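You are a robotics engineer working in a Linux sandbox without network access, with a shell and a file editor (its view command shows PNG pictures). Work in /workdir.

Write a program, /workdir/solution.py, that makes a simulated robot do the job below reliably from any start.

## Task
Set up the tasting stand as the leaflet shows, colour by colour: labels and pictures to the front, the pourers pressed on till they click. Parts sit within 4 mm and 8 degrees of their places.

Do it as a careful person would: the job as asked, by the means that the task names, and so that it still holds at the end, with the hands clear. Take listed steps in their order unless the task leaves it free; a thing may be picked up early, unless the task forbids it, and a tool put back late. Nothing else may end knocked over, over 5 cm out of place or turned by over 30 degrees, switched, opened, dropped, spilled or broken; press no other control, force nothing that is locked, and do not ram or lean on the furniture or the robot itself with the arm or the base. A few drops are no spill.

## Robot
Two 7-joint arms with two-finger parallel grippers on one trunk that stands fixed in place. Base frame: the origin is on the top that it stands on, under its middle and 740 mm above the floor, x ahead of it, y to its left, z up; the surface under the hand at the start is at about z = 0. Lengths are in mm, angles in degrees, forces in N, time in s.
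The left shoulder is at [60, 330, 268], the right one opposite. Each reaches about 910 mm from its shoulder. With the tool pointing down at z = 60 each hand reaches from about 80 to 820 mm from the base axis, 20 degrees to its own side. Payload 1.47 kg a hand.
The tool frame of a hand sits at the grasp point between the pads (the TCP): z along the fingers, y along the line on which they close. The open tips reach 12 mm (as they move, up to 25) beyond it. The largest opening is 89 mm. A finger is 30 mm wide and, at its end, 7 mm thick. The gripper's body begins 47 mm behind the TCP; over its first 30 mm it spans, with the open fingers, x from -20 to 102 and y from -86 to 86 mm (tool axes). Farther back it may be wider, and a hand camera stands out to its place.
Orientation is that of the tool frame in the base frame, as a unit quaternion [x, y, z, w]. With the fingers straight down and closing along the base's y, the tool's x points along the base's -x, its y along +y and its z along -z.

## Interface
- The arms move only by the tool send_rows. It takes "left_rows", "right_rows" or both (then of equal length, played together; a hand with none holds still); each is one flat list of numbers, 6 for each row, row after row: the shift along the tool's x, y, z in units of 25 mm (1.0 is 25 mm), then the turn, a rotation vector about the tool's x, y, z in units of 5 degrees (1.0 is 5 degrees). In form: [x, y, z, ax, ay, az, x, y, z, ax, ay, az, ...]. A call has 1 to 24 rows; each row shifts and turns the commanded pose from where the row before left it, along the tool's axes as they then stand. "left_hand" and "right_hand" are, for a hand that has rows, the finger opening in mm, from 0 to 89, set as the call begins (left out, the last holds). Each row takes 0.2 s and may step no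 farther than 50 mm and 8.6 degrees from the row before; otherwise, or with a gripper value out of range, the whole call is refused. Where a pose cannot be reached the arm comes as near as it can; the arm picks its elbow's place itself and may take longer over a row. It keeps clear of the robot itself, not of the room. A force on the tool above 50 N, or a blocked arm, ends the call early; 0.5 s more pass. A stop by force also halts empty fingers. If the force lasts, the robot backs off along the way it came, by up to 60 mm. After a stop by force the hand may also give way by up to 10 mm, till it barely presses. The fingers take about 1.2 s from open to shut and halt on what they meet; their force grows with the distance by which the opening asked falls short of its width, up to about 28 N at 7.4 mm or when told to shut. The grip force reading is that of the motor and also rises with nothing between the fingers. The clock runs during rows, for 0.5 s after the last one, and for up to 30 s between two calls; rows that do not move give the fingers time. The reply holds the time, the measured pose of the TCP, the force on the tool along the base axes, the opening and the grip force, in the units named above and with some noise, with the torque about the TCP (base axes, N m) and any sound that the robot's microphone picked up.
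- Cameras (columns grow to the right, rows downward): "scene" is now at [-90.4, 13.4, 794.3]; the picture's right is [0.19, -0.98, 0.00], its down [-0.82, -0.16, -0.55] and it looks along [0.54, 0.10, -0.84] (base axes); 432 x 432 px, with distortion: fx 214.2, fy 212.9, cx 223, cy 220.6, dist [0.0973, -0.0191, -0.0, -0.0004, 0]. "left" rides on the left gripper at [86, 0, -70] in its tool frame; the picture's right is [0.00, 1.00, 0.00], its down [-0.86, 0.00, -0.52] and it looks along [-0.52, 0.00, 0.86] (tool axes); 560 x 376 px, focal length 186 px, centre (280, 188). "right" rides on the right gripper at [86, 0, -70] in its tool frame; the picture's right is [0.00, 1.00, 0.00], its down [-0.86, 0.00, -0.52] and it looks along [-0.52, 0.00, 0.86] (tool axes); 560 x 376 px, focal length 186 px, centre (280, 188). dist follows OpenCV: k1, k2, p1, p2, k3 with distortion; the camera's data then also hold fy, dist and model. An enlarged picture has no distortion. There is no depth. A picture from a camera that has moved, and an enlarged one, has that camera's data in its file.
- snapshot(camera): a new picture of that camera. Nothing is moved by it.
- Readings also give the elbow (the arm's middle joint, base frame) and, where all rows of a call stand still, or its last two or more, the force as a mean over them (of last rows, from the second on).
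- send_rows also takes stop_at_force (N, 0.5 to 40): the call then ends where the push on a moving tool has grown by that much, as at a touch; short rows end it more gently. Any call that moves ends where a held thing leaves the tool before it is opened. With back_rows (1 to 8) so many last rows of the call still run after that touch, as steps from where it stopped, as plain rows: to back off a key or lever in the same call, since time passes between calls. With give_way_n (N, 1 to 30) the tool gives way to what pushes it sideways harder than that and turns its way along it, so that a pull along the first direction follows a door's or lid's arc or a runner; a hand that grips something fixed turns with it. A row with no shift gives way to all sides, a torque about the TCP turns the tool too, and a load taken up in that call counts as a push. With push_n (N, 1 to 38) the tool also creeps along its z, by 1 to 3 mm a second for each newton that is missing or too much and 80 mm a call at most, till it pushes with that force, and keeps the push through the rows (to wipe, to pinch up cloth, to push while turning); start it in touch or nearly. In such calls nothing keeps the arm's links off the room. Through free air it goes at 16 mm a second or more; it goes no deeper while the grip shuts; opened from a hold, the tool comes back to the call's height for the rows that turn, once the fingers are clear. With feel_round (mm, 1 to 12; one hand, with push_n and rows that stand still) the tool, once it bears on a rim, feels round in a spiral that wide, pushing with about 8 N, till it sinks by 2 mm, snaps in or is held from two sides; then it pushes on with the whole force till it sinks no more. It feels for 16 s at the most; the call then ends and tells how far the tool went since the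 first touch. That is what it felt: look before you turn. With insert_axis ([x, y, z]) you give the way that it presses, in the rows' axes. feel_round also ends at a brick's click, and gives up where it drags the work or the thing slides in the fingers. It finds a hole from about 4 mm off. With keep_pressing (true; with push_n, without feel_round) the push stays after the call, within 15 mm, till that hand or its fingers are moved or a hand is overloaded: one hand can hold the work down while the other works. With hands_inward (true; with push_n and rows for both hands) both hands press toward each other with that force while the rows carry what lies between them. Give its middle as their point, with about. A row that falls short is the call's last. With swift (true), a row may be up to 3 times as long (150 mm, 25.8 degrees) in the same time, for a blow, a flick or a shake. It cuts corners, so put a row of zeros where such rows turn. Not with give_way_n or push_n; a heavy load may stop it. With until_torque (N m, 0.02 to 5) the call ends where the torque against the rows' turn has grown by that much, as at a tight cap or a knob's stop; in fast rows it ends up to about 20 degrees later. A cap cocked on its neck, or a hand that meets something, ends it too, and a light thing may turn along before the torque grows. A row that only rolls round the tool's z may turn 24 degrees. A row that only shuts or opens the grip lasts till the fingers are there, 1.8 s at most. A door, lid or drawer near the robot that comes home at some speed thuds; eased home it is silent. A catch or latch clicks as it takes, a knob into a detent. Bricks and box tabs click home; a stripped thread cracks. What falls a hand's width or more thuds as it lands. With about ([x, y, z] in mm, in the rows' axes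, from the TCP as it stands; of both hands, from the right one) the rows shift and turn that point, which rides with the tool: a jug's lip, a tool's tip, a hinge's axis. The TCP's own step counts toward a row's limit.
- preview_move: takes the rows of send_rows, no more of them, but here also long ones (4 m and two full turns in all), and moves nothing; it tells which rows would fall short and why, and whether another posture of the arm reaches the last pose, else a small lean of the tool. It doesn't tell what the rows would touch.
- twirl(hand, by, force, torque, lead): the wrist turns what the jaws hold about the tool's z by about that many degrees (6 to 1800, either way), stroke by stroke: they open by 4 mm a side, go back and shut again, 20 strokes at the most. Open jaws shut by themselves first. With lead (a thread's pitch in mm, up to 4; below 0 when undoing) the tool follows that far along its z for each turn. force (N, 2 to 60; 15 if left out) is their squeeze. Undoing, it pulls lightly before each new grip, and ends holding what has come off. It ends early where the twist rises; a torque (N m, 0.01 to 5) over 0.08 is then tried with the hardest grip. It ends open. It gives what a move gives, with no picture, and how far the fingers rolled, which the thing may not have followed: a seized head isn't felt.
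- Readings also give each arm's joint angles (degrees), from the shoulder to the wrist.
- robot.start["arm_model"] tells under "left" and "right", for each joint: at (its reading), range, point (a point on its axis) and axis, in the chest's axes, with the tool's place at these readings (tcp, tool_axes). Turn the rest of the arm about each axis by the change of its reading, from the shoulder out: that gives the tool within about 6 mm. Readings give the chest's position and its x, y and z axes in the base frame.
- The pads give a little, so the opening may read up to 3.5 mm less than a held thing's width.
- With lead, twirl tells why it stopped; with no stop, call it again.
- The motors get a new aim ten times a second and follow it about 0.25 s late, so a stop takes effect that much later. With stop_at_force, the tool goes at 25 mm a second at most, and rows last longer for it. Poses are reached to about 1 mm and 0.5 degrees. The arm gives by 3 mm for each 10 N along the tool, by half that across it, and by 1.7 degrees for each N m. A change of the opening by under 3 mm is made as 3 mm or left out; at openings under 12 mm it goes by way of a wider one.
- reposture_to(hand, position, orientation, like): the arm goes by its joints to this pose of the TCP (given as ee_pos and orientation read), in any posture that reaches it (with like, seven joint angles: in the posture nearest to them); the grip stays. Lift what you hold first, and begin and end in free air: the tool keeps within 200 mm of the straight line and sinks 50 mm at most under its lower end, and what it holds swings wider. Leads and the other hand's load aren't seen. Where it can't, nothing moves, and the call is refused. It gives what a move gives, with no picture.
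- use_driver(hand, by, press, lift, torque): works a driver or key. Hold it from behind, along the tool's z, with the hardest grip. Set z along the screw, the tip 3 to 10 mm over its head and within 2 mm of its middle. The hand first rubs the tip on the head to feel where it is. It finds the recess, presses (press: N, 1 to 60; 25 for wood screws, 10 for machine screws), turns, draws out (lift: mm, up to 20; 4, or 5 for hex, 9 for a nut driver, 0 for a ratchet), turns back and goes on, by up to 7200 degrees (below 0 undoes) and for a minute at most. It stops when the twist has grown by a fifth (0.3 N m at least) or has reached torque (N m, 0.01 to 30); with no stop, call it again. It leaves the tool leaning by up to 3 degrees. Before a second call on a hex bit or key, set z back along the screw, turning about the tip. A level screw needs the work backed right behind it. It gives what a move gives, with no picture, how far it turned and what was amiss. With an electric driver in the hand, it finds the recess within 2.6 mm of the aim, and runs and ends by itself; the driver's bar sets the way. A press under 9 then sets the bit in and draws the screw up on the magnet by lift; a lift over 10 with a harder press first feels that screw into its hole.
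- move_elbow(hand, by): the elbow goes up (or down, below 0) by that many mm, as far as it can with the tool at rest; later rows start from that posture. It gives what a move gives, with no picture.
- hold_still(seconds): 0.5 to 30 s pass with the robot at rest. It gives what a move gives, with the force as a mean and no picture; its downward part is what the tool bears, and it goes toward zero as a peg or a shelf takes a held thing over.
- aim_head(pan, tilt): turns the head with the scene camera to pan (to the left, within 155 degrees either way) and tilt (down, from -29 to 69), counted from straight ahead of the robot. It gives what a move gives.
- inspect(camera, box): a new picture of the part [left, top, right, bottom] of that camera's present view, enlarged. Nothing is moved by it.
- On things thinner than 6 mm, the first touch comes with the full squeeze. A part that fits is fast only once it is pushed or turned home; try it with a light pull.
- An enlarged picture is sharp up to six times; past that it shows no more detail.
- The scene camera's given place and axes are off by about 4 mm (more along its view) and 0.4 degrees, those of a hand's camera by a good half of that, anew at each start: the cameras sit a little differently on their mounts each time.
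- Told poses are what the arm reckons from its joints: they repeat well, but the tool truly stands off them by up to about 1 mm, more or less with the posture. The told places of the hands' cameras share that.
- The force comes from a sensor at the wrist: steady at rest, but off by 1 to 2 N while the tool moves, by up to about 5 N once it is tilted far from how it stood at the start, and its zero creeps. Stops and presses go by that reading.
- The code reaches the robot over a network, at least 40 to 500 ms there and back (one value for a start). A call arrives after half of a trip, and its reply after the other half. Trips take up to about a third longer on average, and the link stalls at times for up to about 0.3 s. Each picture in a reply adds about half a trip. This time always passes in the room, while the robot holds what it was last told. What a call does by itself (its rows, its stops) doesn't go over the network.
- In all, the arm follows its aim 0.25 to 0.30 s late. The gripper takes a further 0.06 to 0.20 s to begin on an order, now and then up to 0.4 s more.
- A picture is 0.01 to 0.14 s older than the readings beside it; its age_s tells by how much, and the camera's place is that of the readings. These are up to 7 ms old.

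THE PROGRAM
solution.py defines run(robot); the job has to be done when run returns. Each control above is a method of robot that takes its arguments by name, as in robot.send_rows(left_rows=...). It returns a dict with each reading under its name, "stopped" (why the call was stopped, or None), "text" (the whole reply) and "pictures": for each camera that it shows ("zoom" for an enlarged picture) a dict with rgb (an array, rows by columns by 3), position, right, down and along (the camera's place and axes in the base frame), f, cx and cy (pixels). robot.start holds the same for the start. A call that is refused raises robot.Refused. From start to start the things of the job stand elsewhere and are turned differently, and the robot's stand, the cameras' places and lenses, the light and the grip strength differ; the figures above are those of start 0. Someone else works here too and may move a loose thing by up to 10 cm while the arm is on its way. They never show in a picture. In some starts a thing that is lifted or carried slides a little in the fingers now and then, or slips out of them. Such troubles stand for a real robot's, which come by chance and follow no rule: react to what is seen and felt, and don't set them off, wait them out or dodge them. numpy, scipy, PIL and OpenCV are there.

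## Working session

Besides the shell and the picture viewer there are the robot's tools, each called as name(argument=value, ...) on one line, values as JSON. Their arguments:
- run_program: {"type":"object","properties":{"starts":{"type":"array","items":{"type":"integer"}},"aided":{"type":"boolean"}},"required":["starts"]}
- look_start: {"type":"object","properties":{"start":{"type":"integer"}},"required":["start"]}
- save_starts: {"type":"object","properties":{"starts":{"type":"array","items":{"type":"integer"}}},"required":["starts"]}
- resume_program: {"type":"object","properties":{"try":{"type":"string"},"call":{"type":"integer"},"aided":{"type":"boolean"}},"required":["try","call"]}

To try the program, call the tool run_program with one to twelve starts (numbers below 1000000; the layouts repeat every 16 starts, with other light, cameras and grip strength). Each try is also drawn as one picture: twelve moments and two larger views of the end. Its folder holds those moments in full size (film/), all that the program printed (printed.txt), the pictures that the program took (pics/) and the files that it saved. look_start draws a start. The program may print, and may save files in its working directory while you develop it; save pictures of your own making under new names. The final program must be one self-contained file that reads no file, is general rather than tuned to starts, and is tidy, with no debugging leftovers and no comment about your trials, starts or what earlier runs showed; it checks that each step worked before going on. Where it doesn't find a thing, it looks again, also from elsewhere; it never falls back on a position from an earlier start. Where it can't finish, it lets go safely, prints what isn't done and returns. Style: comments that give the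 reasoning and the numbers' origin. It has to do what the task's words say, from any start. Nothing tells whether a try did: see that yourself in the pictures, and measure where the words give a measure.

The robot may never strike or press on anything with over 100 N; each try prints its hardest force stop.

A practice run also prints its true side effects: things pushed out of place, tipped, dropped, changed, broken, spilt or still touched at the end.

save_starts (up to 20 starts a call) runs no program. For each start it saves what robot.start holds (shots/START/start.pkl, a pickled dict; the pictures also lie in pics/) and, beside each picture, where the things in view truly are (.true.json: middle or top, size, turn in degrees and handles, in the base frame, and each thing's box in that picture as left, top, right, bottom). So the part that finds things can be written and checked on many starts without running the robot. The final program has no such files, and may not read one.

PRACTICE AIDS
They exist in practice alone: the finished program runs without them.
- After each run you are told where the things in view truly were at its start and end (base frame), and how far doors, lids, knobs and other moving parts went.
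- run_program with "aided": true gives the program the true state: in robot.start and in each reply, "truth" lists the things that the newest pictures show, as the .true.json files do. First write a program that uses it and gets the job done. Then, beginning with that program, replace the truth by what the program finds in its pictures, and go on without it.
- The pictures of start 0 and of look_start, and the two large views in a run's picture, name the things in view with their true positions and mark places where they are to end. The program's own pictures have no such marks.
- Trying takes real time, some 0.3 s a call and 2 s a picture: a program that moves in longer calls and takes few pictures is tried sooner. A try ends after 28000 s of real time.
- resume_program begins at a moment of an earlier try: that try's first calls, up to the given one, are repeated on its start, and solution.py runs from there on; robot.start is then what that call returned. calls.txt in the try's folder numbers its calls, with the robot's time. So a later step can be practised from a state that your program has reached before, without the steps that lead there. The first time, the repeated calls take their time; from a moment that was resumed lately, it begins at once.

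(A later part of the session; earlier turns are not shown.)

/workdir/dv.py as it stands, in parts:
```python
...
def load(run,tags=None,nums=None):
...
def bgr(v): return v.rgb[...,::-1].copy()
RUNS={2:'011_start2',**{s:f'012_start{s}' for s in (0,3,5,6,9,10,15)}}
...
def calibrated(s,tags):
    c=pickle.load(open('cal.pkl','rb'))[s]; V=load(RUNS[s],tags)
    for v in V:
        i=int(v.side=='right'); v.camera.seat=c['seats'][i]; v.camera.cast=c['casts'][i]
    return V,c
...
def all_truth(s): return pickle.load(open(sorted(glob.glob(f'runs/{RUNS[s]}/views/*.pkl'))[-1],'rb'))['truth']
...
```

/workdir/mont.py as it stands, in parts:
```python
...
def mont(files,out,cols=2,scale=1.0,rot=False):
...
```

```bash
cd /workdir && cat src/d_world.py src/e_find.py
```

```text
# ---------------------------------------------------------------- the room and its things
# All sizes here were measured in pictures from the hand cameras.

# The room's origin is the table's far right corner, where the two walls meet;
# its x points into the back wall and its y along it to the left.
TABLE_SIZE = (800, 1200)
FRAME_DEPTH, FRAME_WIDTH, FRAME_FOOT, FRAME_SPAN = 38, 55, 204, (30, 1122)
FURNITURE = (
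    ((-2000, -500, -500), (500, 2500, 0)),          # table and bench
    ((0, -500, -500), (500, 2500, 2000)),           # back wall
    ((-2000, -500, -500), (500, 0, 2000)),          # side wall
    ((-FRAME_DEPTH, FRAME_SPAN[0], FRAME_FOOT), (100, FRAME_SPAN[1], 2000)),    # window
    ((-275, 1150, 380), (100, 2500, 2000)),         # shelf
    ((-2000, -100, -500), (-890, 125, 2000)),       # door frame
    ((-700, 1230, -100), (100, 2500, 140)),         # what stands on the bench
)
# The leaflet's page, 420 by 305, leans back on an easel; its origin is its lower edge's middle.
LEAFLET_PAGE = shift(y=-96.5) @ spin("x", -29)


# The robot's own trunk, between the arms.
TRUNK = block(np.eye(4), (-150, -65, 0), (65, 65, 950), 60)

# The stand's origin is under its middle; its front is toward -y. Each of its four columns
# has a pocket for the bottle at the back, a well for the cup and a slot for the tile.
STAND_HALF, STAND_TOP = (145, 85), 38
COLUMNS = (-105, -35, 35, 105)
POCKET_Y, WELL_Y, SLOT_Y = 54, -6.2, -64.5
POCKET_FLOOR, WELL_FLOOR, SLOT_FLOOR = 15, 28, 27
POCKET_HALF, WELL_RADIUS, SLOT_HALF, BEVEL = 19.2, 18.35, (25.25, 5.4), 1.5
BOARD_HALF, BOARD_TOP = (90, 145), 9


class Part:
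    """A loose part. Its origin is the middle of its foot; its label or picture faces -y."""

    kind = ""
    height = 0
    symmetry = 0        # the turn after which its shape is the same; 0 if it is round
    boxes = ()          # half width, half depth, bottom, top, radius of the upright edges
    cover = ()          # balls that hold it: x, y, z, radius
    rests = ()          # the ways it can lie: how it is tipped, and how high its middle is then
    skin = ()           # patches; those of layer 0 show its colour, those of layer 1 don't
    shells = ()         # convex bodies that give outlines, and whether each has its colour
    rims = ()           # closed lines on its top

    def __init__(self, colour, pose=None):
        self.colour, self.pose = colour, pose

    def __str__(self):
        return f"{self.colour} {self.kind}"

    @property
    def middle(self):
        return carry(self.pose, [(0, 0, self.height / 2)])[0]

    @property
    def upright(self):
        return lean(self.pose) < 20

    def solids(self):
        return [block(self.pose, (-x, -y, bottom), (x, y, top), rounding)
                for x, y, bottom, top, rounding in self.boxes]

    def balls(self, pose):
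        balls = np.array(self.cover, float)
        return np.c_[carry(pose, balls[:, :3]), balls[:, 3]]

    def pieces(self, margin, pose=None):
        """Convex pieces that hold it, for masking it in pictures."""
        return [carry(self.pose if pose is None else pose,
                      np.concatenate([oblong(x + margin, y + margin, z, rounding + margin)
                                      for z in (bottom - margin, top + margin)]))
                for x, y, bottom, top, rounding in self.boxes]

    def probes(self, view, pose, reach, screens):
        probes = [EdgeProbe(view, pose, silhouette(body, view, pose, 2), reach,
                            self.colour if coloured else None, screens)
                  for body, coloured in self.shells]
        if carry(inverse(pose), [view.eye])[0, 2] > self.height + 15:
            probes += [EdgeProbe(view, pose, trace(rim, 1.5), reach, None, screens)
                       for rim in self.rims]
        return probes


def turned(*profile):
    return np.concatenate([ring(radius, z) for radius, z in profile])


class Bottle(Part):
    kind, height, symmetry = "bottle", 126, 90
    boxes = ((18, 18, 0, 101, 4), (10, 10, 101, 126, 10))
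    cover = ((0, 0, 16, 24), (0, 0, 40, 24), (0, 0, 63, 24), (0, 0, 86, 24), (0, 0, 115, 14))
    rests = ((spin("y", 90), 18),)
    skin = (*casing(16, 16, 3, 96, 10), lathe(((17.5, 96), (10, 99)), 8),
            lathe(((9.5, 104), (9.5, 126), (0, 126)), 10, layer=1))
    shells = ((np.r_[oblong(18, 18, 0, 4), oblong(18, 18, 95, 4), ring(10, 103)], False),
              (np.r_[oblong(16.3, 16.3, 4, 3), oblong(16.3, 16.3, 94, 3)], True),
              (turned((9.5, 104), (9.5, 126)), False))
    rims = (ring(8, 126),)


class Pourer(Part):
    kind, height = "pourer", 54
    boxes = ((14, 14, 0, 22, 14), (4.5, 4.5, 22, 54, 4.5))
    cover = ((0, 0, 11, 17), (0, 0, 42, 13))
    rests = ((spin("y", 90), 14), (spin("y", 107), 11))
    skin = (lathe(((0, 0), (14, 0), (14, 19), (9, 22)), 6), lathe(((8.5, 22), (0, 29)), 6, layer=1))
    shells = ((turned((14, 0), (14, 19), (11, 22)), True), (turned((3.4, 28), (2.4, 54)), False))


class Cup(Part):
    kind, height = "cup", 50
    boxes = ((18, 18, 0, 25, 18), (19.6, 19.6, 25, 50, 19.6))
    cover = ((0, 0, 15, 21), (0, 0, 36, 24))
    rests = ((spin("y", 85), 18), (spin("y", 180), 25))
    skin = (lathe(((0, 0), (15.5, 0), (19.7, 50), (16.5, 50)), 8),
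            lathe(((16.5, 50), (0, 50)), 8, layer=1))
    shells = ((turned((15.7, 0.5), (19.7, 50)), True),)
    rims = (ring(17.5, 50),)


class Tile(Part):
    kind, height, symmetry = "tile", 42, 180
    boxes = ((24, 4.5, 0, 42, 1),)
    cover = tuple(grid((-12, 12), [0], (11, 31), [15]))
    rests = ((spin("x", -90), 4.5),)
    skin = (*casing(24, 4.5, 0, 42, 7), lid(42, (-24, 24), (-4.5, 4.5), 5))
    shells = ((np.r_[oblong(24, 4.5, 0.5, 1), oblong(24, 4.5, 41, 1), oblong(23, 3.5, 42)], True),)


class World:
    """What has been seen so far."""

    def __init__(self):
        self.room = self.leaflet = self.stand = None
        self.boards, self.parts = [], []
        self.doubt = 0      # how far the furniture may be from where it is thought to be
        self.surveyed = False

    def leaflet_solid(self):
        return block(self.leaflet @ LEAFLET_PAGE, (-212, -1, -60), (212, 150, 307))

    def stand_solid(self):
        x, y = STAND_HALF
        return block(self.stand, (-x, -y, 0), (x, y, STAND_TOP))

    def floor(self, points):
        """The height of what lies under these points: table, board or stand."""
        heights = np.zeros(len(points))
        tops = [(board, BOARD_HALF, BOARD_TOP) for board in self.boards]
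        for pose, half, top in tops + [(self.stand, STAND_HALF, STAND_TOP)]:
            heights[(np.abs(carry(inverse(pose), points)[:, :2]) < half).all(1)] = top
        return heights

    def screens(self, without=()):
        """What may stand between a camera and a part."""
        return [self.stand_solid(), self.leaflet_solid()] + [
            solid for part in self.parts if part.pose is not None and part not in without
            for solid in part.solids()]

    def solids(self, without=()):
        doubt = np.array([self.doubt, self.doubt, 0])
        solids = [block(self.room, low - doubt, high + doubt) for low, high in FURNITURE] + [TRUNK]
        if not self.surveyed:       # a bottle may stand anywhere on the table
            table = block(self.room, (-TABLE_SIZE[0], 0, 0), (0, TABLE_SIZE[1], 140))
            return solids + [table, self.leaflet_solid()]
        x, y = BOARD_HALF
        solids += [block(board, (-x, -y, 0), (x, y, BOARD_TOP)) for board in self.boards]
        return solids + self.screens(without)


# ------------------------------------------------------------------------ finding things

def find_room(views, guess):
    """The room's pose, from the blue window frame on the wall behind the table."""
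    face = shift(x=-FRAME_DEPTH) @ spin("z", -90)      # its x runs toward the side wall
    (right, left), low, high = FRAME_SPAN, FRAME_FOOT, FRAME_FOOT + FRAME_WIDTH
    patches = [panel(face, (-left, -right), (low, high), 14),
               panel(face, (-left, FRAME_WIDTH - left), (high, 480), 14),
               panel(face, (-right - FRAME_WIDTH, -right), (high, 480), 14),
               panel(face, (-left, -right), (low - 28, low), 14, layer=1),
               panel(face, (-right, 28 - right), (low, 400), 14, layer=1),
               panel(face, (-left - 28, -left), (low, 400), 14, layer=1)]
    layers = [(view.shows("navy") - 0.2 * view.seen, -view.shows("navy")) for view in views]
    match = Match(patches, views, layers)
    middle = shift(y=(left + right) / 2)                # turned about this, it settles sooner
    poses = guess @ middle @ on_table(grid(range(-40, 200, 20), range(-300, 301, 50),
                                           range(-15, 16, 3)))
    pose, score = search(lambda poses: match(poses @ inverse(middle)), poses, (25, 30, 0, 0, 0, 2))
    return pose @ inverse(middle), score


def find_leaflet(views):
    """The leaflet's pose, from where the brown drawings lie on its white page."""
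    page = LEAFLET_PAGE
    drawings = (((59, 196), (27, 109)), ((-80, 35), (28, 80)), ((-185, -112), (180, 213)))
    margins = (((-208, 208), (2, 16)), ((-208, -198), (16, 300)), ((199, 208), (16, 300)),
               ((47, 56), (16, 140)), ((56, 199), (113, 145)), ((-198, -96), (75, 105)),
               ((-198, -100), (140, 168)), ((-198, -100), (224, 245)))
    patches = [panel(page, *spans, 11) for spans in drawings]
    patches += [panel(page, *spans, 11, layer=1) for spans in margins]
    inks = [view.seen - view.shows("grey") for view in views]
    match = Match(patches, views, [(ink - 0.3 * view.seen, -1.3 * ink)
                                   for view, ink in zip(views, inks)])
    # It stands somewhere ahead, with its page more or less toward the robot.
    places = grid(range(420, 780, 16), range(-400, 401, 16), range(-50, 51, 5))
    poses = spin("z", places[:, 2]) @ shift(places[:, 0], places[:, 1]) @ spin("z", -90)
    return search(match, poses, (12, 12, 0, 0, 0, 3))


def table_places(room, step, turns):
    """Level poses all over the table."""
    return room @ on_table(grid(np.arange(-step / 2, -TABLE_SIZE[0], -step),
                                np.arange(step / 2, TABLE_SIZE[1], step), turns))


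def stand_lines():
    """The rim of the stand's top, and the upper and lower edges of its openings' bevels."""
    def openings(bevel, z):
        shapes = ((POCKET_Y, oblong(POCKET_HALF + bevel, POCKET_HALF + bevel, z)),
                  (WELL_Y, ring(WELL_RADIUS + bevel, z)),
                  (SLOT_Y, oblong(SLOT_HALF[0] + bevel, SLOT_HALF[1] + bevel, z)))
        return [trace(loop + (x, y, 0), 4) for x in COLUMNS for y, loop in shapes]

    upper = openings(BEVEL, STAND_TOP) + [trace(oblong(*STAND_HALF, STAND_TOP), 3)]
    return np.concatenate(upper), np.concatenate(openings(0, STAND_TOP - BEVEL))


def fit_stand(views, pose, screens=(), reaches=(6, 3), seats=()):
    upper, lower = stand_lines()
    bevels = np.cross((0, 0, 1), lower[:, 3:]) + (0, 0, 1)

    def probes_at(pose, reach):
        probes = []
        for view in views:
            sights = unit(carry(inverse(pose), [view.eye]) - lower[:, :3])
            lines = np.r_[upper, lower[(sights * bevels).sum(1) > 0.6]]
            probes.append(EdgeProbe(view, pose, lines, reach, screens=screens))
        return probes

    return fit_edges(probes_at, pose, (10, 10, 0, 0, 0, 5), reaches, seats=seats)


def find_stand(views, room):
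    """The stand's rough pose: an oak top with four coloured discs and a row of dark pockets."""
    x, y = STAND_HALF
    patches = [lid(STAND_TOP, (-x, x), span, 19) for span in ((-y, WELL_Y - 22), (WELL_Y + 22, y))]
    for column in COLUMNS:
        across = (column - 14, column + 14)
        patches += [lid(WELL_FLOOR + 4, across, (WELL_Y - 14, WELL_Y + 14), 9, layer=1),
                    lid(STAND_TOP, across, (POCKET_Y - 17, POCKET_Y + 3), 10, layer=2),
                    lid(STAND_TOP, across, (-POCKET_Y - 3, -POCKET_Y + 17), 10, layer=3)]
    layers = []
    for view in views:
        coloured = sum(view.shows(colour) for colour in COLOURS)
        shade = (np.median(view.light) - view.light) * view.shows("oak")
        layers.append((view.shows("oak") - 0.5 * view.shows("grey"),
                       4 * coloured - 2 * view.seen, 2 * shade, -2 * shade))
    rough = Match([np.concatenate(patches)[::5]], views, layers)
    poses = table_places(room, 22, range(0, 180, 10))
    poses = poses[np.argsort(-rough(poses))[:4]]
    return search(Match(patches, views, layers), np.r_[poses, poses @ spin("z", 180)],
                  (10, 10, 0, 0, 0, 5), keep=8)


def find_boards(views, room):
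    """The two pine boards that the parts come on."""
    x, y = BOARD_HALF
    patches = [lid(BOARD_TOP, (-x, x), (-y, y), 12)]
    layers = [[view.shows("pine") - 1.2 * view.shows("grey") - 0.1 * view.shows("oak")]
              for view in views]
    match = Match(patches, views, layers)
    poses = table_places(room, 30, range(0, 180, 15))
    scores = Match([patches[0][::7]], views, layers)(poses)
    boards = []
    for _ in range(2):
        boards.append(search(match, poses[np.argsort(-scores)[:10]], (12, 12, 0, 0, 0, 6))[0])
        scores[length(poses[:, :2, 3] - boards[-1][:2, 3]) < 2 * y] = -np.inf
    return boards


def open_table(view, world, known=()):
    """Where a view shows the table top, less all that has a part's colours without being one."""
    table = carry(world.room, grid((-TABLE_SIZE[0], 30), (-30, TABLE_SIZE[1] + 20), [0]))
    x, y = STAND_HALF
    decoys = [corners(TRUNK), carry(world.leaflet @ LEAFLET_PAGE, grid((-205, 205), [0], (18, 305))),
              carry(world.stand, grid((-x, x), (-y - 1, -y + 1), (4, STAND_TOP - 4)))]
    well = turned((WELL_RADIUS + 3, WELL_FLOOR), (WELL_RADIUS + 3, STAND_TOP))
    decoys += [carry(world.stand, well + (column, WELL_Y, 0)) for column in COLUMNS]
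    decoys += [piece for part in known for piece in part.pieces(3)]
    return view.seen * view.outline([table]) * (1 - view.outline(decoys))


def colour_layers(view, colour, mask):
    """Layers for a part's skin. Another colour says nothing: that part may stand in front."""
    own = view.shows(colour)
    bare = (view.shows("grey") + view.shows("pine") + view.shows("oak")) * (1 - own)
    return np.array([(own - 0.35 * bare) * mask, -0.5 * own * mask])


def colour_spots(views, masks, colour, world):
    """Up to twelve places over which most views show a colour."""
    spots = table_places(world.room, 8, [0])[:, :3, 3]
    spots[:, 2] = world.floor(spots)
    points = spots + grid([0], [0], (12, 20) if colour == "black" else (8, 24, 42, 90))[:, None]
    hits = sum(view.at(cv2.blur(view.shows(colour) * mask, (9, 9)), points)
               for view, mask in zip(views, masks))
    votes = (hits / (0.5 + sum(view.at(mask, points) for view, mask in zip(views, masks)))).max(0)
    found = []
    while len(found) < 12 and votes.max() > 0.22:
        found.append(spots[votes.argmax()])
        votes[length(spots - found[-1]) < 32] = 0
    return found


def settle(part, match, world, spot):
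    """For each way a part can stand or lie near a spot, its best pose there and the score."""
    to_foot = shift(z=-part.height / 2)

    def score(poses):
        return match(poses @ to_foot)

    found = []
    for tip, height in ((np.eye(4), part.height / 2), *part.rests):
        level = abs(tip[2, 2]) > 0.9
        places = grid((-16, -8, 0, 8, 16), (-16, -8, 0, 8, 16),
                      range(0, max(part.symmetry, 1) if level else 360, 20))
        poses = shift(*spot[:2]) @ on_table(places) @ tip
        poses[:, 2, 3] = world.floor(poses[:, :3, 3]) + height
        pose, best = search(score, poses, (5, 5, 0, 0, 0, 9), keep=1 if level else 2)
        if not level:       # it may be propped on something; that has to fit clearly better
            propped, better = climb(score, pose, (5, 5, 10, 11, 11, 6), rounds=12)
            if better > 1.1 * abs(best):
                pose, best = propped, better / 1.1
        found.append((pose @ to_foot, best))
    return found


def find_parts(views, world, wanted):
    """Gives the wanted parts their rough poses, or None where they don't show.

    Within a colour the best fitting part is taken first and then masked out, so a bottle
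    can't pass for its cup as well.
    """
    for part in wanted:
        part.pose = None
    for colour in (*COLOURS, "black"):
        missing = [part for part in wanted if part.colour == colour]
        if not missing:
            continue
        known = [part for part in world.parts if part.pose is not None
                 and colour in (part.colour, "black")]
        masks = [open_table(view, world, known) for view in views]
        layers = [colour_layers(view, colour, mask) for view, mask in zip(views, masks)]
        spots = colour_spots(views, masks, colour, world)
        offers = {}
        for part in missing:
            if part.kind not in offers and spots:
                match = Match(part.skin, views, layers)
                offers[part.kind] = np.array([pose for spot in spots
                                              for pose, _ in settle(part, match, world, spot)])
        while missing and spots:
            scores = [Match(part.skin, views, layers)(offers[part.kind]) for part in missing]
            best = int(np.argmax([score.max() for score in scores]))
            part = missing.pop(best)
            part.pose, part.score = offers[part.kind][scores[best].argmax()], scores[best].max()
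            part.full = Match(part.skin, views, [(mask, 0 * mask) for mask in masks])(part.pose[None])[0]
            layers = [np.where(view.outline(part.pieces(3)), np.minimum(stack, 0), stack)
                      for view, stack in zip(views, layers)]
```

```bash
cd /workdir && cat src/g_body.py src/h_job.py dev0.py dv.py e2.py t1.py t2.py b.sh mk.sh; ls runs runs/012_start0 runs/012_start0/views | head -80; nproc; free -g
```

```text
# ------------------------------------------------------------------- the robot as a whole

class Body:
    """Both arms with their cameras. One works at a time; the other waits out of the way."""

    def __init__(self, robot, world):
        self.link, self.world = Link(robot), world
        self.arms = [Arm(self.link, "left"), Arm(self.link, "right")]
        self.cameras = {arm: Camera(arm) for arm in self.arms}
        self.working = None

    def other(self, arm):
        return self.arms[arm is self.arms[0]]

    def rest_posture(self, arm):
        """Raised over its own shoulder, turned as far as the furniture asks for."""
        postures = grid(range(-10, 91, 20), (-8, 8), [0], [48], [0], [105], [0])
        postures[:, 6] = np.clip(arm.joints[6], -90, 90)
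        gaps = arm.gap(self.world.solids(), postures, arm.hand())
        return postures[np.argmax(gaps.clip(None, 40) - 0.05 * np.abs(postures[:, 0]))]

    def obstacles(self, arm, without=()):
        other = self.other(arm)
        posture = other.joints if self.working is arm else self.rest_posture(other)
        return self.world.solids(without=(arm.load, *without)) + other.solids(posture)

    def rest(self, arm):
        other = self.other(arm)
        arm.travel(self.world.solids() + other.solids(other.joints), self.rest_posture(arm))

    def travel(self, arm, posture):
        if self.working is not arm:
            self.working = None
            self.rest(self.other(arm))
            self.working = arm
        arm.travel(self.obstacles(arm), posture)

    def aim(self, arms, target, eyes, prices):
        """Points a camera at the target from the cheapest eye in reach, and returns it."""
        away = eyes - target
        facing = (shift(*eyes.T) @ spin("z", bearing(away[:, 1], away[:, 0]))
                  @ spin("y", 180 + bearing(length(away[:, :2]), away[:, 2])))
        # The fingers fill the picture's lower part, so the target goes above its middle.
        rolls = spin("z", np.arange(0, 360, 30)) @ spin("x", -14) @ inverse(CAMERA_MOUNT)
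        tools = (facing[:, None] @ rolls).reshape(-1, 4, 4)
        prices = np.repeat(prices, len(rolls)) + ((180 - lean(tools)) / 75) ** 2
        order = np.argsort(prices)[:600]
        offers = []
        for arm in arms:
            solids = self.obstacles(arm)
            clear = gap_of_balls(solids, tools[order], arm.hand(FULL_OPEN)) > TRAVEL_GAP + 12
            best = np.inf
            for i in order[clear][:150]:
                if prices[i] > best:
                    break
                posture, cost = arm.reach(solids, tools[i:i + 1])
                if cost < np.inf:
                    best = min(best, prices[i] + cost)
                    offers.append((prices[i] + cost + (arm is not self.working), arm, posture))
        for _, arm, posture in sorted(offers, key=lambda offer: offer[0])[:3]:
            try:
                self.travel(arm, posture)
            except Setback as setback:
                print(setback)
                continue
            if arm.opening < FULL_OPEN - 20:
                arm.set_fingers(FULL_OPEN)
            return self.cameras[arm]
        raise Setback("no camera can be brought to look there")

    def look_from(self, arms, target, direction, slope, reach):
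        """Aims from about that compass direction, slope and distance, with a free sight."""
        changes = grid(range(-180, 180, 20), (-24, -12, 0, 12, 24), (1, 1.25, 1.6))
        slopes = (slope + changes[:, 1]).clip(20, 88)
        rays = spin("z", direction + changes[:, 0]) @ spin("y", -slopes)
        eyes = target + rays[:, :3, 0] * reach * changes[:, 2:]
        prices = (changes[:, 0] / 40) ** 2 + (changes[:, 1] / 18) ** 2 + 3 * (changes[:, 2] - 1)
        itself = [part for part in self.world.parts
                  if part.pose is not None and length(part.middle - target) < 15]
        sight = target + (eyes - target)[:, None] * np.linspace(0.15, 0.9, 14)[:, None]
        prices += 3 * (1 - distance(self.world.solids(itself), sight).min(1) / 20).clip(0, 1.5)
        return self.aim(arms, target, eyes, prices)


# ------------------------------------------------------------------------------ the job

class Job:
    def __init__(self, robot):
        self.world = World()
        self.body = Body(robot, self.world)
        self.left, self.right = self.body.arms

    def find_surroundings(self):
        world, body = self.world, self.body
        views = []
        for arm, camera in body.cameras.items():
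            views.append(View(camera, body.link.readings["pictures"][arm.side]))
            camera.learn_cast(views[-1:])
        world.leaflet, score = find_leaflet(views)
        print('leaflet', xyy(world.leaflet), int(score))
        # The easel stands against the back wall; that does as the room for a look at the wall.
        world.room = world.leaflet @ spin("z", 90) @ shift(95, -TABLE_SIZE[1] / 2 + 70)
        for arm, along in ((self.right, 330), (self.left, 700)):
            eye, target = carry(world.room, [(-430, along, 440), (0, along, 200)])
            eyes = eye + grid((-50, 0, 50), (-50, 0, 50), (0, 50))
            camera = body.aim([arm], target, eyes, length(eyes - eye) / 100)
            views.append(View(camera, camera.snapshot()))
            world.room, score = find_room(views, world.room)
            print('room', xyy(world.room), int(score))
        return views

    def survey(self):
        views = []
        for x, y in ((-300, 980), (-540, 940), (-330, 700), (-540, 560), (-500, 260), (-270, 300)):
            eye, target = carry(self.world.room, [(x, y, 400), (x + 30, y, 0)])
            eyes = eye + grid((-80, 0, 80), (-160, -80, 0, 80), (0, 50))
            camera = self.body.aim(self.body.arms, target, eyes, length(eyes - eye) / 80)
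            views.append(camera.wide_view())
        return views

import pickle, os, time
def xyy(T): return [round(float(x),1) for x in (T[0,3],T[1,3],bearing(T[1,0],T[0,0]))]
TRUTH={}; TAG=['']; NV=[0]
LOG=open('log.txt','w')
def log(*a): print(*a,file=LOG,flush=True)
_call=Link.call; NC=[0]
def call(self,control,**a):
    try: r=_call(self,control,**a)
    except Setback as e: log('REFUSED',e); raise
    NC[0]+=1
    for t in (r.get('truth') or []):
        k=t['name']
        if 'pourer' in k and 'board' not in k:
            same=[n for n in TRUTH if n.startswith('black pourer') and length(np.array(TRUTH[n]['centre'])-t['centre'])<8]
            k=same[0] if same else k+str(len(TRUTH))
        TRUTH[k]=t
    if control in('send_rows','reposture_to'):
        h=a.get('hand') or ('left' if 'left_rows' in a else 'right')
        log(NC[0],round(r['clock'],1),control,h,r[h+'_ee_pos'],'F',r[h+'_force'],'w',r[h+'_grip_width'],r[h+'_finger_force'],np.round(r[h+'_joint angles']).astype(int).tolist(),
            ('dq %.0f'%np.abs(np.array(a['like'])-r[h+'_joint angles']).max()) if 'like' in a else {k:v for k,v in a.items() if 'rows' not in k},r['stopped'] or '')
    return r
Link.call=call
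_vi=View.__init__
os.makedirs('views',exist_ok=True)
def vi(self,camera,picture):
    _vi(self,camera,picture); NV[0]+=1; self.number=NV[0]
    rd={k:v for k,v in camera.arm.link.readings.items() if k not in('pictures','arm_model','truth')}
    pickle.dump(dict(side=camera.arm.side,picture={**picture,'rgb':cv2.imencode('.png',picture['rgb'])[1]},readings=rd,tag=TAG[0],truth=dict(TRUTH),seat=camera.seat,cast=camera.cast,call=NC[0]),open('views/%03d.pkl'%NV[0],'wb'))
    log('view',NV[0],TAG[0])
View.__init__=vi
def true_part(t):
    n=t['name']; cls={'bottle':Bottle,'cup':Cup,'pourer':Pourer,'tile':Tile}.get(n.split()[-1])
    if cls: return cls(n.split()[0],shift(*t['centre'])@spin('z',t['yaw'])@spin('y',t.get('tilt',0) or 0)@shift(z=-cls.height/2))
def flat(t): return shift(*t['centre'][:2])@spin('z',t['yaw'])
import pickle,time,json,glob,numpy as np,cv2
from t_mod import *
from mont import mont
class FakeRobot: pass
def start_views(s):
    r=FakeRobot(); r.start=pickle.load(open(f'shots/{s}/start.pkl','rb')); L=Link(r); V=[]
    for side in ('left','right'):
        c=Camera(Arm(L,side)); v=View(c,r.start['pictures'][side]); c.learn_cast([v]); V.append(v)
    return V
def xyy(T): return [round(float(x),1) for x in (T[0,3],T[1,3],bearing(T[1,0],T[0,0]))]
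def draw(im,v,solid,col):
    C=corners(solid)
    for i in range(8):
        for j in range(i):
            if bin(i^j).count('1')==1:
                P=np.linspace(C[i],C[j],40); ok=carry(inverse(v.pose),P)[:,2]>15; u=v.pixels(P)
                if ok.sum()>1: cv2.polylines(im,[np.int32(u[ok]*8)],False,col,1,cv2.LINE_AA,3)
def load(run,tags=None,nums=None):
    V=[]; cams={}
    for f in sorted(glob.glob(f'runs/{run}/views/*.pkl')):
        n=int(f[-7:-4])
        if nums is not None and n not in nums: continue
        d=pickle.load(open(f,'rb'))
        if tags and not any(t in d['tag'] for t in tags): continue
        r=FakeRobot(); r.start=d['readings']; arm=Arm(Link(r),d['side'])
        c=cams.setdefault(d['side'],Camera(arm)); c.arm=arm; c.cast=d['cast']; c.seat=d['seat']
        v=View(c,{**d['picture'],'rgb':cv2.imdecode(d['picture']['rgb'],1)}); v.tag=d['tag']; v.truth=d['truth']; v.number=n; v.side=d['side']; v.arm=arm; V.append(v)
    return V
def true_part(t):
    n=t['name']; cls={'bottle':Bottle,'cup':Cup,'pourer':Pourer,'tile':Tile}.get(n.split()[-1])
    if cls: return cls(n.split()[0],shift(*t['centre'])@spin('z',t['yaw'])@spin('y',t.get('tilt',0) or 0)@shift(z=-cls.height/2))
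def flat(t): return shift(*t['centre'][:2])@spin('z',t['yaw'])
def bgr(v): return v.rgb[...,::-1].copy()
RUNS={2:'011_start2',**{s:f'012_start{s}' for s in (0,3,5,6,9,10,15)}}
def recast(V):
    for side in('left','right'):
        W=[v for v in V if v.side==side]
        if W:
            W[0].camera.learn_cast([v for v in W if v.tag in('survey','room','stand')] or W)
            for v in W: v.maps.clear()
PAL={'yellow':(0,255,255),'orange':(0,100,255),'green':(0,255,0),'blue':(255,160,0),'oak':(30,60,110),'pine':(150,190,210),'grey':(128,128,128),'navy':(160,0,0)}
def classes(v):
    im=sum(v.shows(k)[...,None]*np.array(c) for k,c in PAL.items()); b=v.shows('black')[...,None]
    return (im*(1-0.6*b)+0.6*b*np.array([255,0,255])).astype(np.uint8)
def calibrated(s,tags):
    c=pickle.load(open('cal.pkl','rb'))[s]; V=load(RUNS[s],tags)
    for v in V:
        i=int(v.side=='right'); v.camera.seat=c['seats'][i]; v.camera.cast=c['casts'][i]
    return V,c
def part_of(v):
    x,y=map(float,v.tag.split()[-2:])
    return min((p for p in map(true_part,v.truth.values()) if p),key=lambda p:length(p.middle[:2]-(x,y)))
def rect(v,pose,xr,zr,k=8,g=5):
    x=np.arange(xr[0],xr[1],1/k); z=np.arange(zr[1],zr[0],-1/k); X,Z=np.meshgrid(x,z)
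    P=carry(pose,np.stack([X,0*X,Z],-1).reshape(-1,3)); q=v.pixels(P).reshape(*X.shape,2).astype('f4')
    im=cv2.remap(bgr(v),q,None,cv2.INTER_CUBIC); im=(255*(im/255.)**0.75).astype(np.uint8); ov=im.copy()
    for a in range(-200,200,g):
        c=(0,0,255) if a%(2*g)==0 else (255,200,0)
        cv2.line(ov,(int((a-xr[0])*k),0),(int((a-xr[0])*k),9999),c,1); y=int((zr[1]-a)*k); cv2.line(ov,(0,y),(9999,y),c,1)
        if a%(2*g)==0: cv2.putText(im,str(a),(2,y-2),0,0.4,(0,0,255)); cv2.putText(im,str(a),(int((a-xr[0])*k)+2,12),0,0.4,(0,0,255))
    return cv2.addWeighted(im,0.78,ov,0.22,0)
def facing(v,pose):
    e=carry(inverse(pose),[v.eye])[0]; return pose@spin('z',bearing(e[1],e[0])+90), e
def make_world(c):
    w=World(); w.room,w.stand,w.boards,w.leaflet=c['room'],c['stand'],c['boards'],c['leaflet']; w.surveyed=True
    w.parts=[k(c) for k in (Bottle,Cup,Tile) for c in COLOURS]+[Pourer('black') for _ in range(4)]
    for p,T in zip(w.parts,c.get('parts',[])): p.pose=T
    return w
def all_truth(s): return pickle.load(open(sorted(glob.glob(f'runs/{RUNS[s]}/views/*.pkl'))[-1],'rb'))['truth']
def truth_of(p,T):
    c=[t for t in T.values() if t['name'].startswith(p.colour) and t['name'].endswith(p.kind)]
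    return min(c,key=lambda t:length(p.middle-t['centre'])) if c else None
def run(robot):
    job=Job(robot); w=job.world; b=job.body
    TAG[0]='room'; job.find_surroundings()
    TAG[0]='survey'; job.survey()
    w.stand=flat(TRUTH['tasting stand']); w.parts=[p for p in map(true_part,TRUTH.values()) if p]
    print(len(w.parts),'parts',b.link.readings['clock'])
    def tryl(f):
        try: f()
        except Setback as e: print(TAG[0],e)
    for arm in (job.right,job.left):
        TAG[0]='stand'; mid=carry(w.stand,[(0,0,38)])[0]; d0=bearing(*(arm.shoulder-mid)[1::-1])
        for d,sl in((d0+70,60),(d0-70,60),(d0+180,75)):
            tryl(lambda:b.look_from([arm],mid,d,sl,200).close_view(corners(w.stand_solid())))
        for p in w.parts:
            if (p.kind in('tile','pourer'))==(arm is job.right):
                if p.kind in('tile','pourer','cup') and p.upright and RANDOM.random()<0.4: continue
                TAG[0]=str(p)+' %d %d'%tuple(p.middle[:2]); d0=bearing(*(arm.shoulder-p.middle)[1::-1])
                for d in (d0+60,d0-60):
                    tryl(lambda:b.look_from([arm],p.middle,d,55,130+p.height*0.6).close_view(p.surroundings(15)))
    print(b.link.readings['clock'],time.process_time())
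from dv import *
out={}
for s,r in RUNS.items():
    V=load(r,['room','survey','stand']); recast(V)
    L=[l for l in open(f'runs/{r}/printed.txt') if l.startswith('room')][-1]; room=on_table(np.array([json.loads(L[5:L.index(']')+1])]))[0]
    S=[v for v in V if v.tag=='survey']; C=[v for v in V if v.tag=='stand']
    p,sc=find_stand(S,room); cams=[V[0].camera,V[1].camera]
    for c in cams:
        W=[v for v in S+C if v.camera is c]
        if W: p2,f=fit_stand(W,p,reaches=(10,6,4,3),seats=[c])
    out[s]=dict(room=room,stand=p2,seats=[c.seat for c in cams],casts=[c.cast for c in cams],boards=find_boards(S,room),leaflet=find_leaflet(V[:10])[0])
    print(s,xyy(out[s]['leaflet']),[xyy(b) for b in out[s]['boards']],[(t['name'],t['centre'][:2],t['yaw'],t['size']) for t in V[-1].truth.values() if 'board' in t['name']])
pickle.dump(out,open('cal.pkl','wb'))
from dv import *
import sys
cal=pickle.load(open('cal.pkl','rb'))
for s in RUNS:
    V,c=calibrated(s,['survey']); w=make_world(c); T=all_truth(s)
    t=time.time(); find_parts(V,w,w.parts); o=[]
    for p in w.parts:
        tr=truth_of(p,T); e=length(p.middle-tr['centre']) if tr else 999
        bad=e>6 or abs(lean(p.pose)-tr['tilt'])>10
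        o.append('%s%s:%d/%.2f'%(p.colour[0],p.kind[0],p.score/100,p.score/p.full)+(' !!(%d mm, %d vs %d)'%(e,lean(p.pose),tr['tilt'] if tr else -1) if bad else ''))
    print(s,'%.0fs'%(time.time()-t),' '.join(o)); cal[s]['parts']=[p.pose for p in w.parts]
pickle.dump(cal,open('cal.pkl','wb'))
#!/bin/bash
cd /workdir; cat src/[a-z]_*.py > t_mod.py
#!/bin/bash
cat "$@" > solution.py
runs:
002_start1
003_start0
004_start0
005_start0
006_start0
007_start0
007_start1
007_start2
007_start3
007_start4
007_start5
007_start6
007_start7
008_start2
009_start0
010_start12
011_start2
012_start0
012_start10
012_start15
012_start3
012_start5
012_start6
012_start9

runs/012_start0:
calls.txt
film
film.png
log.txt
pics
printed.txt
solution.py
views

runs/012_start0/views:
001.pkl
002.pkl
003.pkl
004.pkl
005.pkl
006.pkl
007.pkl
008.pkl
009.pkl
010.pkl
011.pkl
012.pkl
013.pkl
014.pkl
015.pkl
016.pkl
017.pkl
018.pkl
019.pkl
020.pkl
021.pkl
022.pkl
023.pkl
024.pkl
025.pkl
026.pkl
027.pkl
028.pkl
029.pkl
030.pkl
031.pkl
032.pkl
033.pkl
034.pkl
2
               total        used        free      shared  buff/cache   available
Mem:               3           0           3           0           0           3
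Swap:              0           0           0
```

View /workdir/start0/pics/000_scene.png

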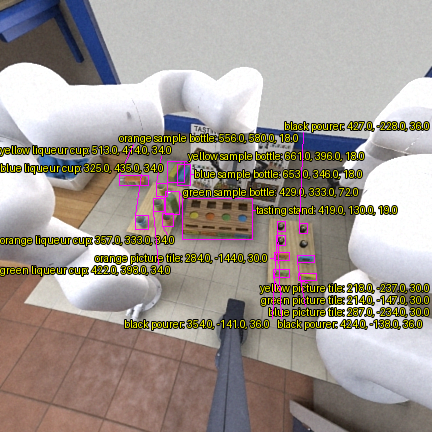

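```bash
cd /workdir && cat mont.py; ls v pics | head -80; python3 -c "
from dv import *
V=load(RUNS[0],['survey'])
print([v.rgb.shape for v in V])
ims=[cv2.resize(bgr(v),None,fx=0.7,fy=0.7,interpolation=cv2.INTER_AREA) for v in V]
cv2.imwrite('v/a.png',np.vstack([np.hstack(ims[i:i+2]) for i in (0,2,4)]))
"
```

```text
import cv2,glob,sys,numpy as np
def mont(files,out,cols=2,scale=1.0,rot=False):
    ims=[cv2.imread(f) if isinstance(f,str) else f for f in files]
    ims=[cv2.resize(i,None,fx=scale,fy=scale,interpolation=cv2.INTER_AREA if scale<1 else cv2.INTER_CUBIC) for i in ims]
    if rot: ims=[i[::-1,::-1] for i in ims]
    H=max(i.shape[0] for i in ims);W=max(i.shape[1] for i in ims)
    rows=(len(ims)+cols-1)//cols
    o=np.zeros((rows*H,cols*W,3),np.uint8)
    for k,i in enumerate(ims):
        o[k//cols*H:k//cols*H+i.shape[0],k%cols*W:k%cols*W+i.shape[1]]=i
        if isinstance(files[k],str): cv2.putText(o,files[k].split('/')[-1][:-4],(k%cols*W+3,k//cols*H+14),0,0.45,(255,0,255),1)
    cv2.imwrite(out,o)
if __name__=='__main__':
    out,cols,scale,rot=sys.argv[1:5]
    mont(sys.argv[5:],out,int(cols),float(scale),int(rot))
pics:

v:
a.png
b.png
m.png
sc0.png
sc1.png
sc2.png
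sc3.png
[(752, 1120, 3), (752, 1120, 3), (752, 1120, 3), (752, 1120, 3), (752, 1120, 3), (752, 1120, 3)]
```

View /workdir/v/a.png

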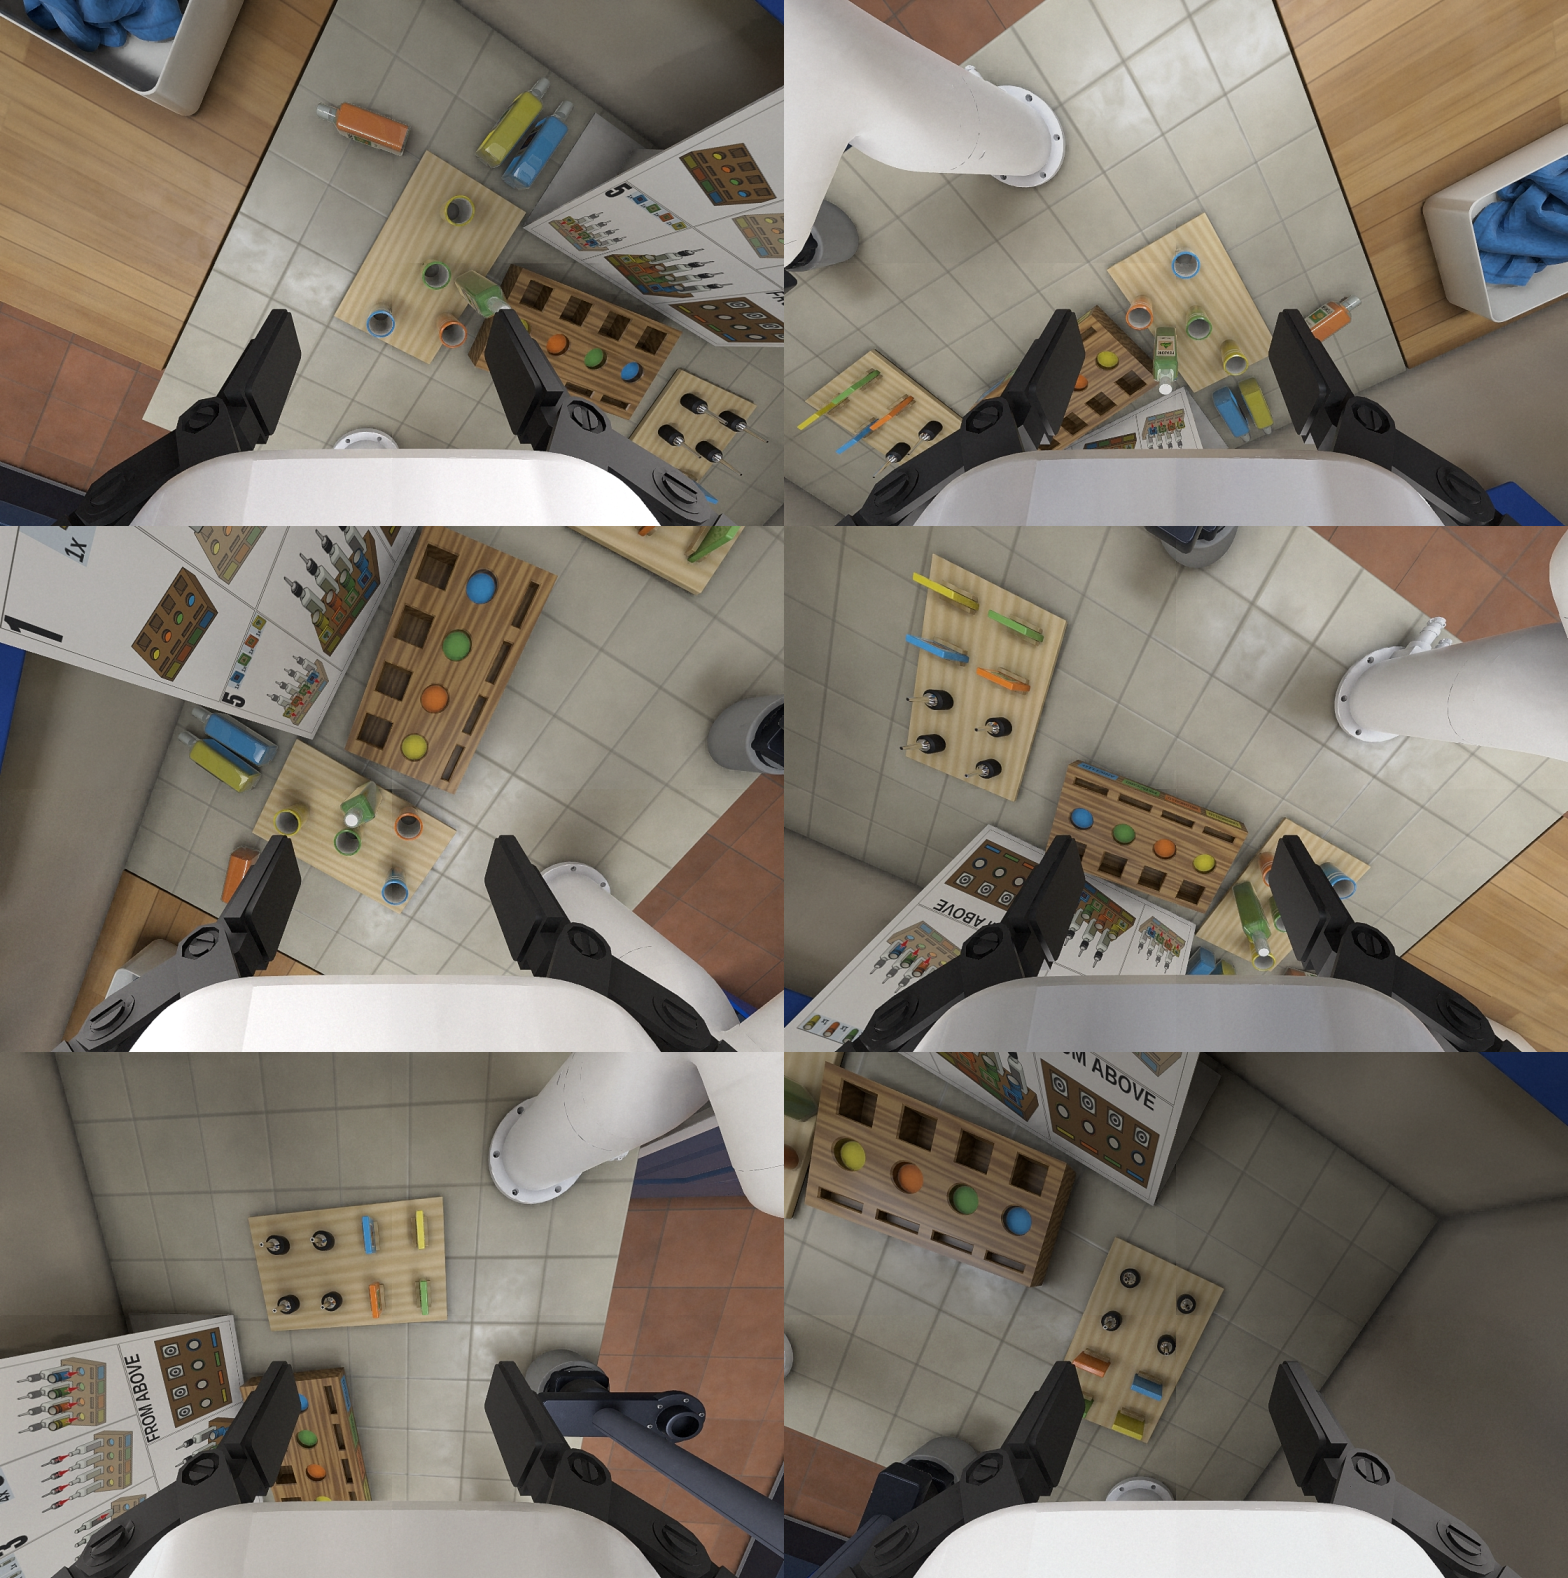

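```bash
cd /workdir && python3 -c "
from dv import *
ims=[]
for s in (0,5,9):
    V,c=calibrated(s,['bottle'])
    ims+=[bgr(v) for v in V][:8 if s<9 else 4]
mont(ims,'v/a.png',4,0.7)
print({k:v for k,v in all_truth(5).items() if 'bottle' in k})
"
```

```text
{'yellow sample bottle': {'name': 'yellow sample bottle', 'centre': [637.0, 452.0, 18.0], 'size': [36.0, 36.0, 126.0], 'yaw': -4.0, 'tilt': 90, 'foot_top_z': [0.0, 36.0]}, 'orange sample bottle': {'name': 'orange sample bottle', 'centre': [351.0, 244.0, 46.0], 'size': [36.0, 36.0, 126.0], 'yaw': 6.0, 'tilt': 63, 'foot_top_z': [-3.0, 95.0]}, 'green sample bottle': {'name': 'green sample bottle', 'centre': [533.0, 368.0, 72.0], 'size': [36.0, 36.0, 126.0], 'yaw': -170.0, 'tilt': 0, 'foot_top_z': [9.0, 135.0]}, 'blue sample bottle': {'name': 'blue sample bottle', 'centre': [483.0, 201.0, 18.0], 'size': [36.0, 36.0, 126.0], 'yaw': 95.0, 'tilt': 90, 'foot_top_z': [0.0, 36.0]}, 'bottle board': {'name': 'bottle board', 'centre': [407.0, 384.0, 5.0], 'size': [180.0, 290.0, 9.0], 'yaw': -92.0, 'tilt': 0, 'foot_top_z': [0.0, 9.0]}}
```

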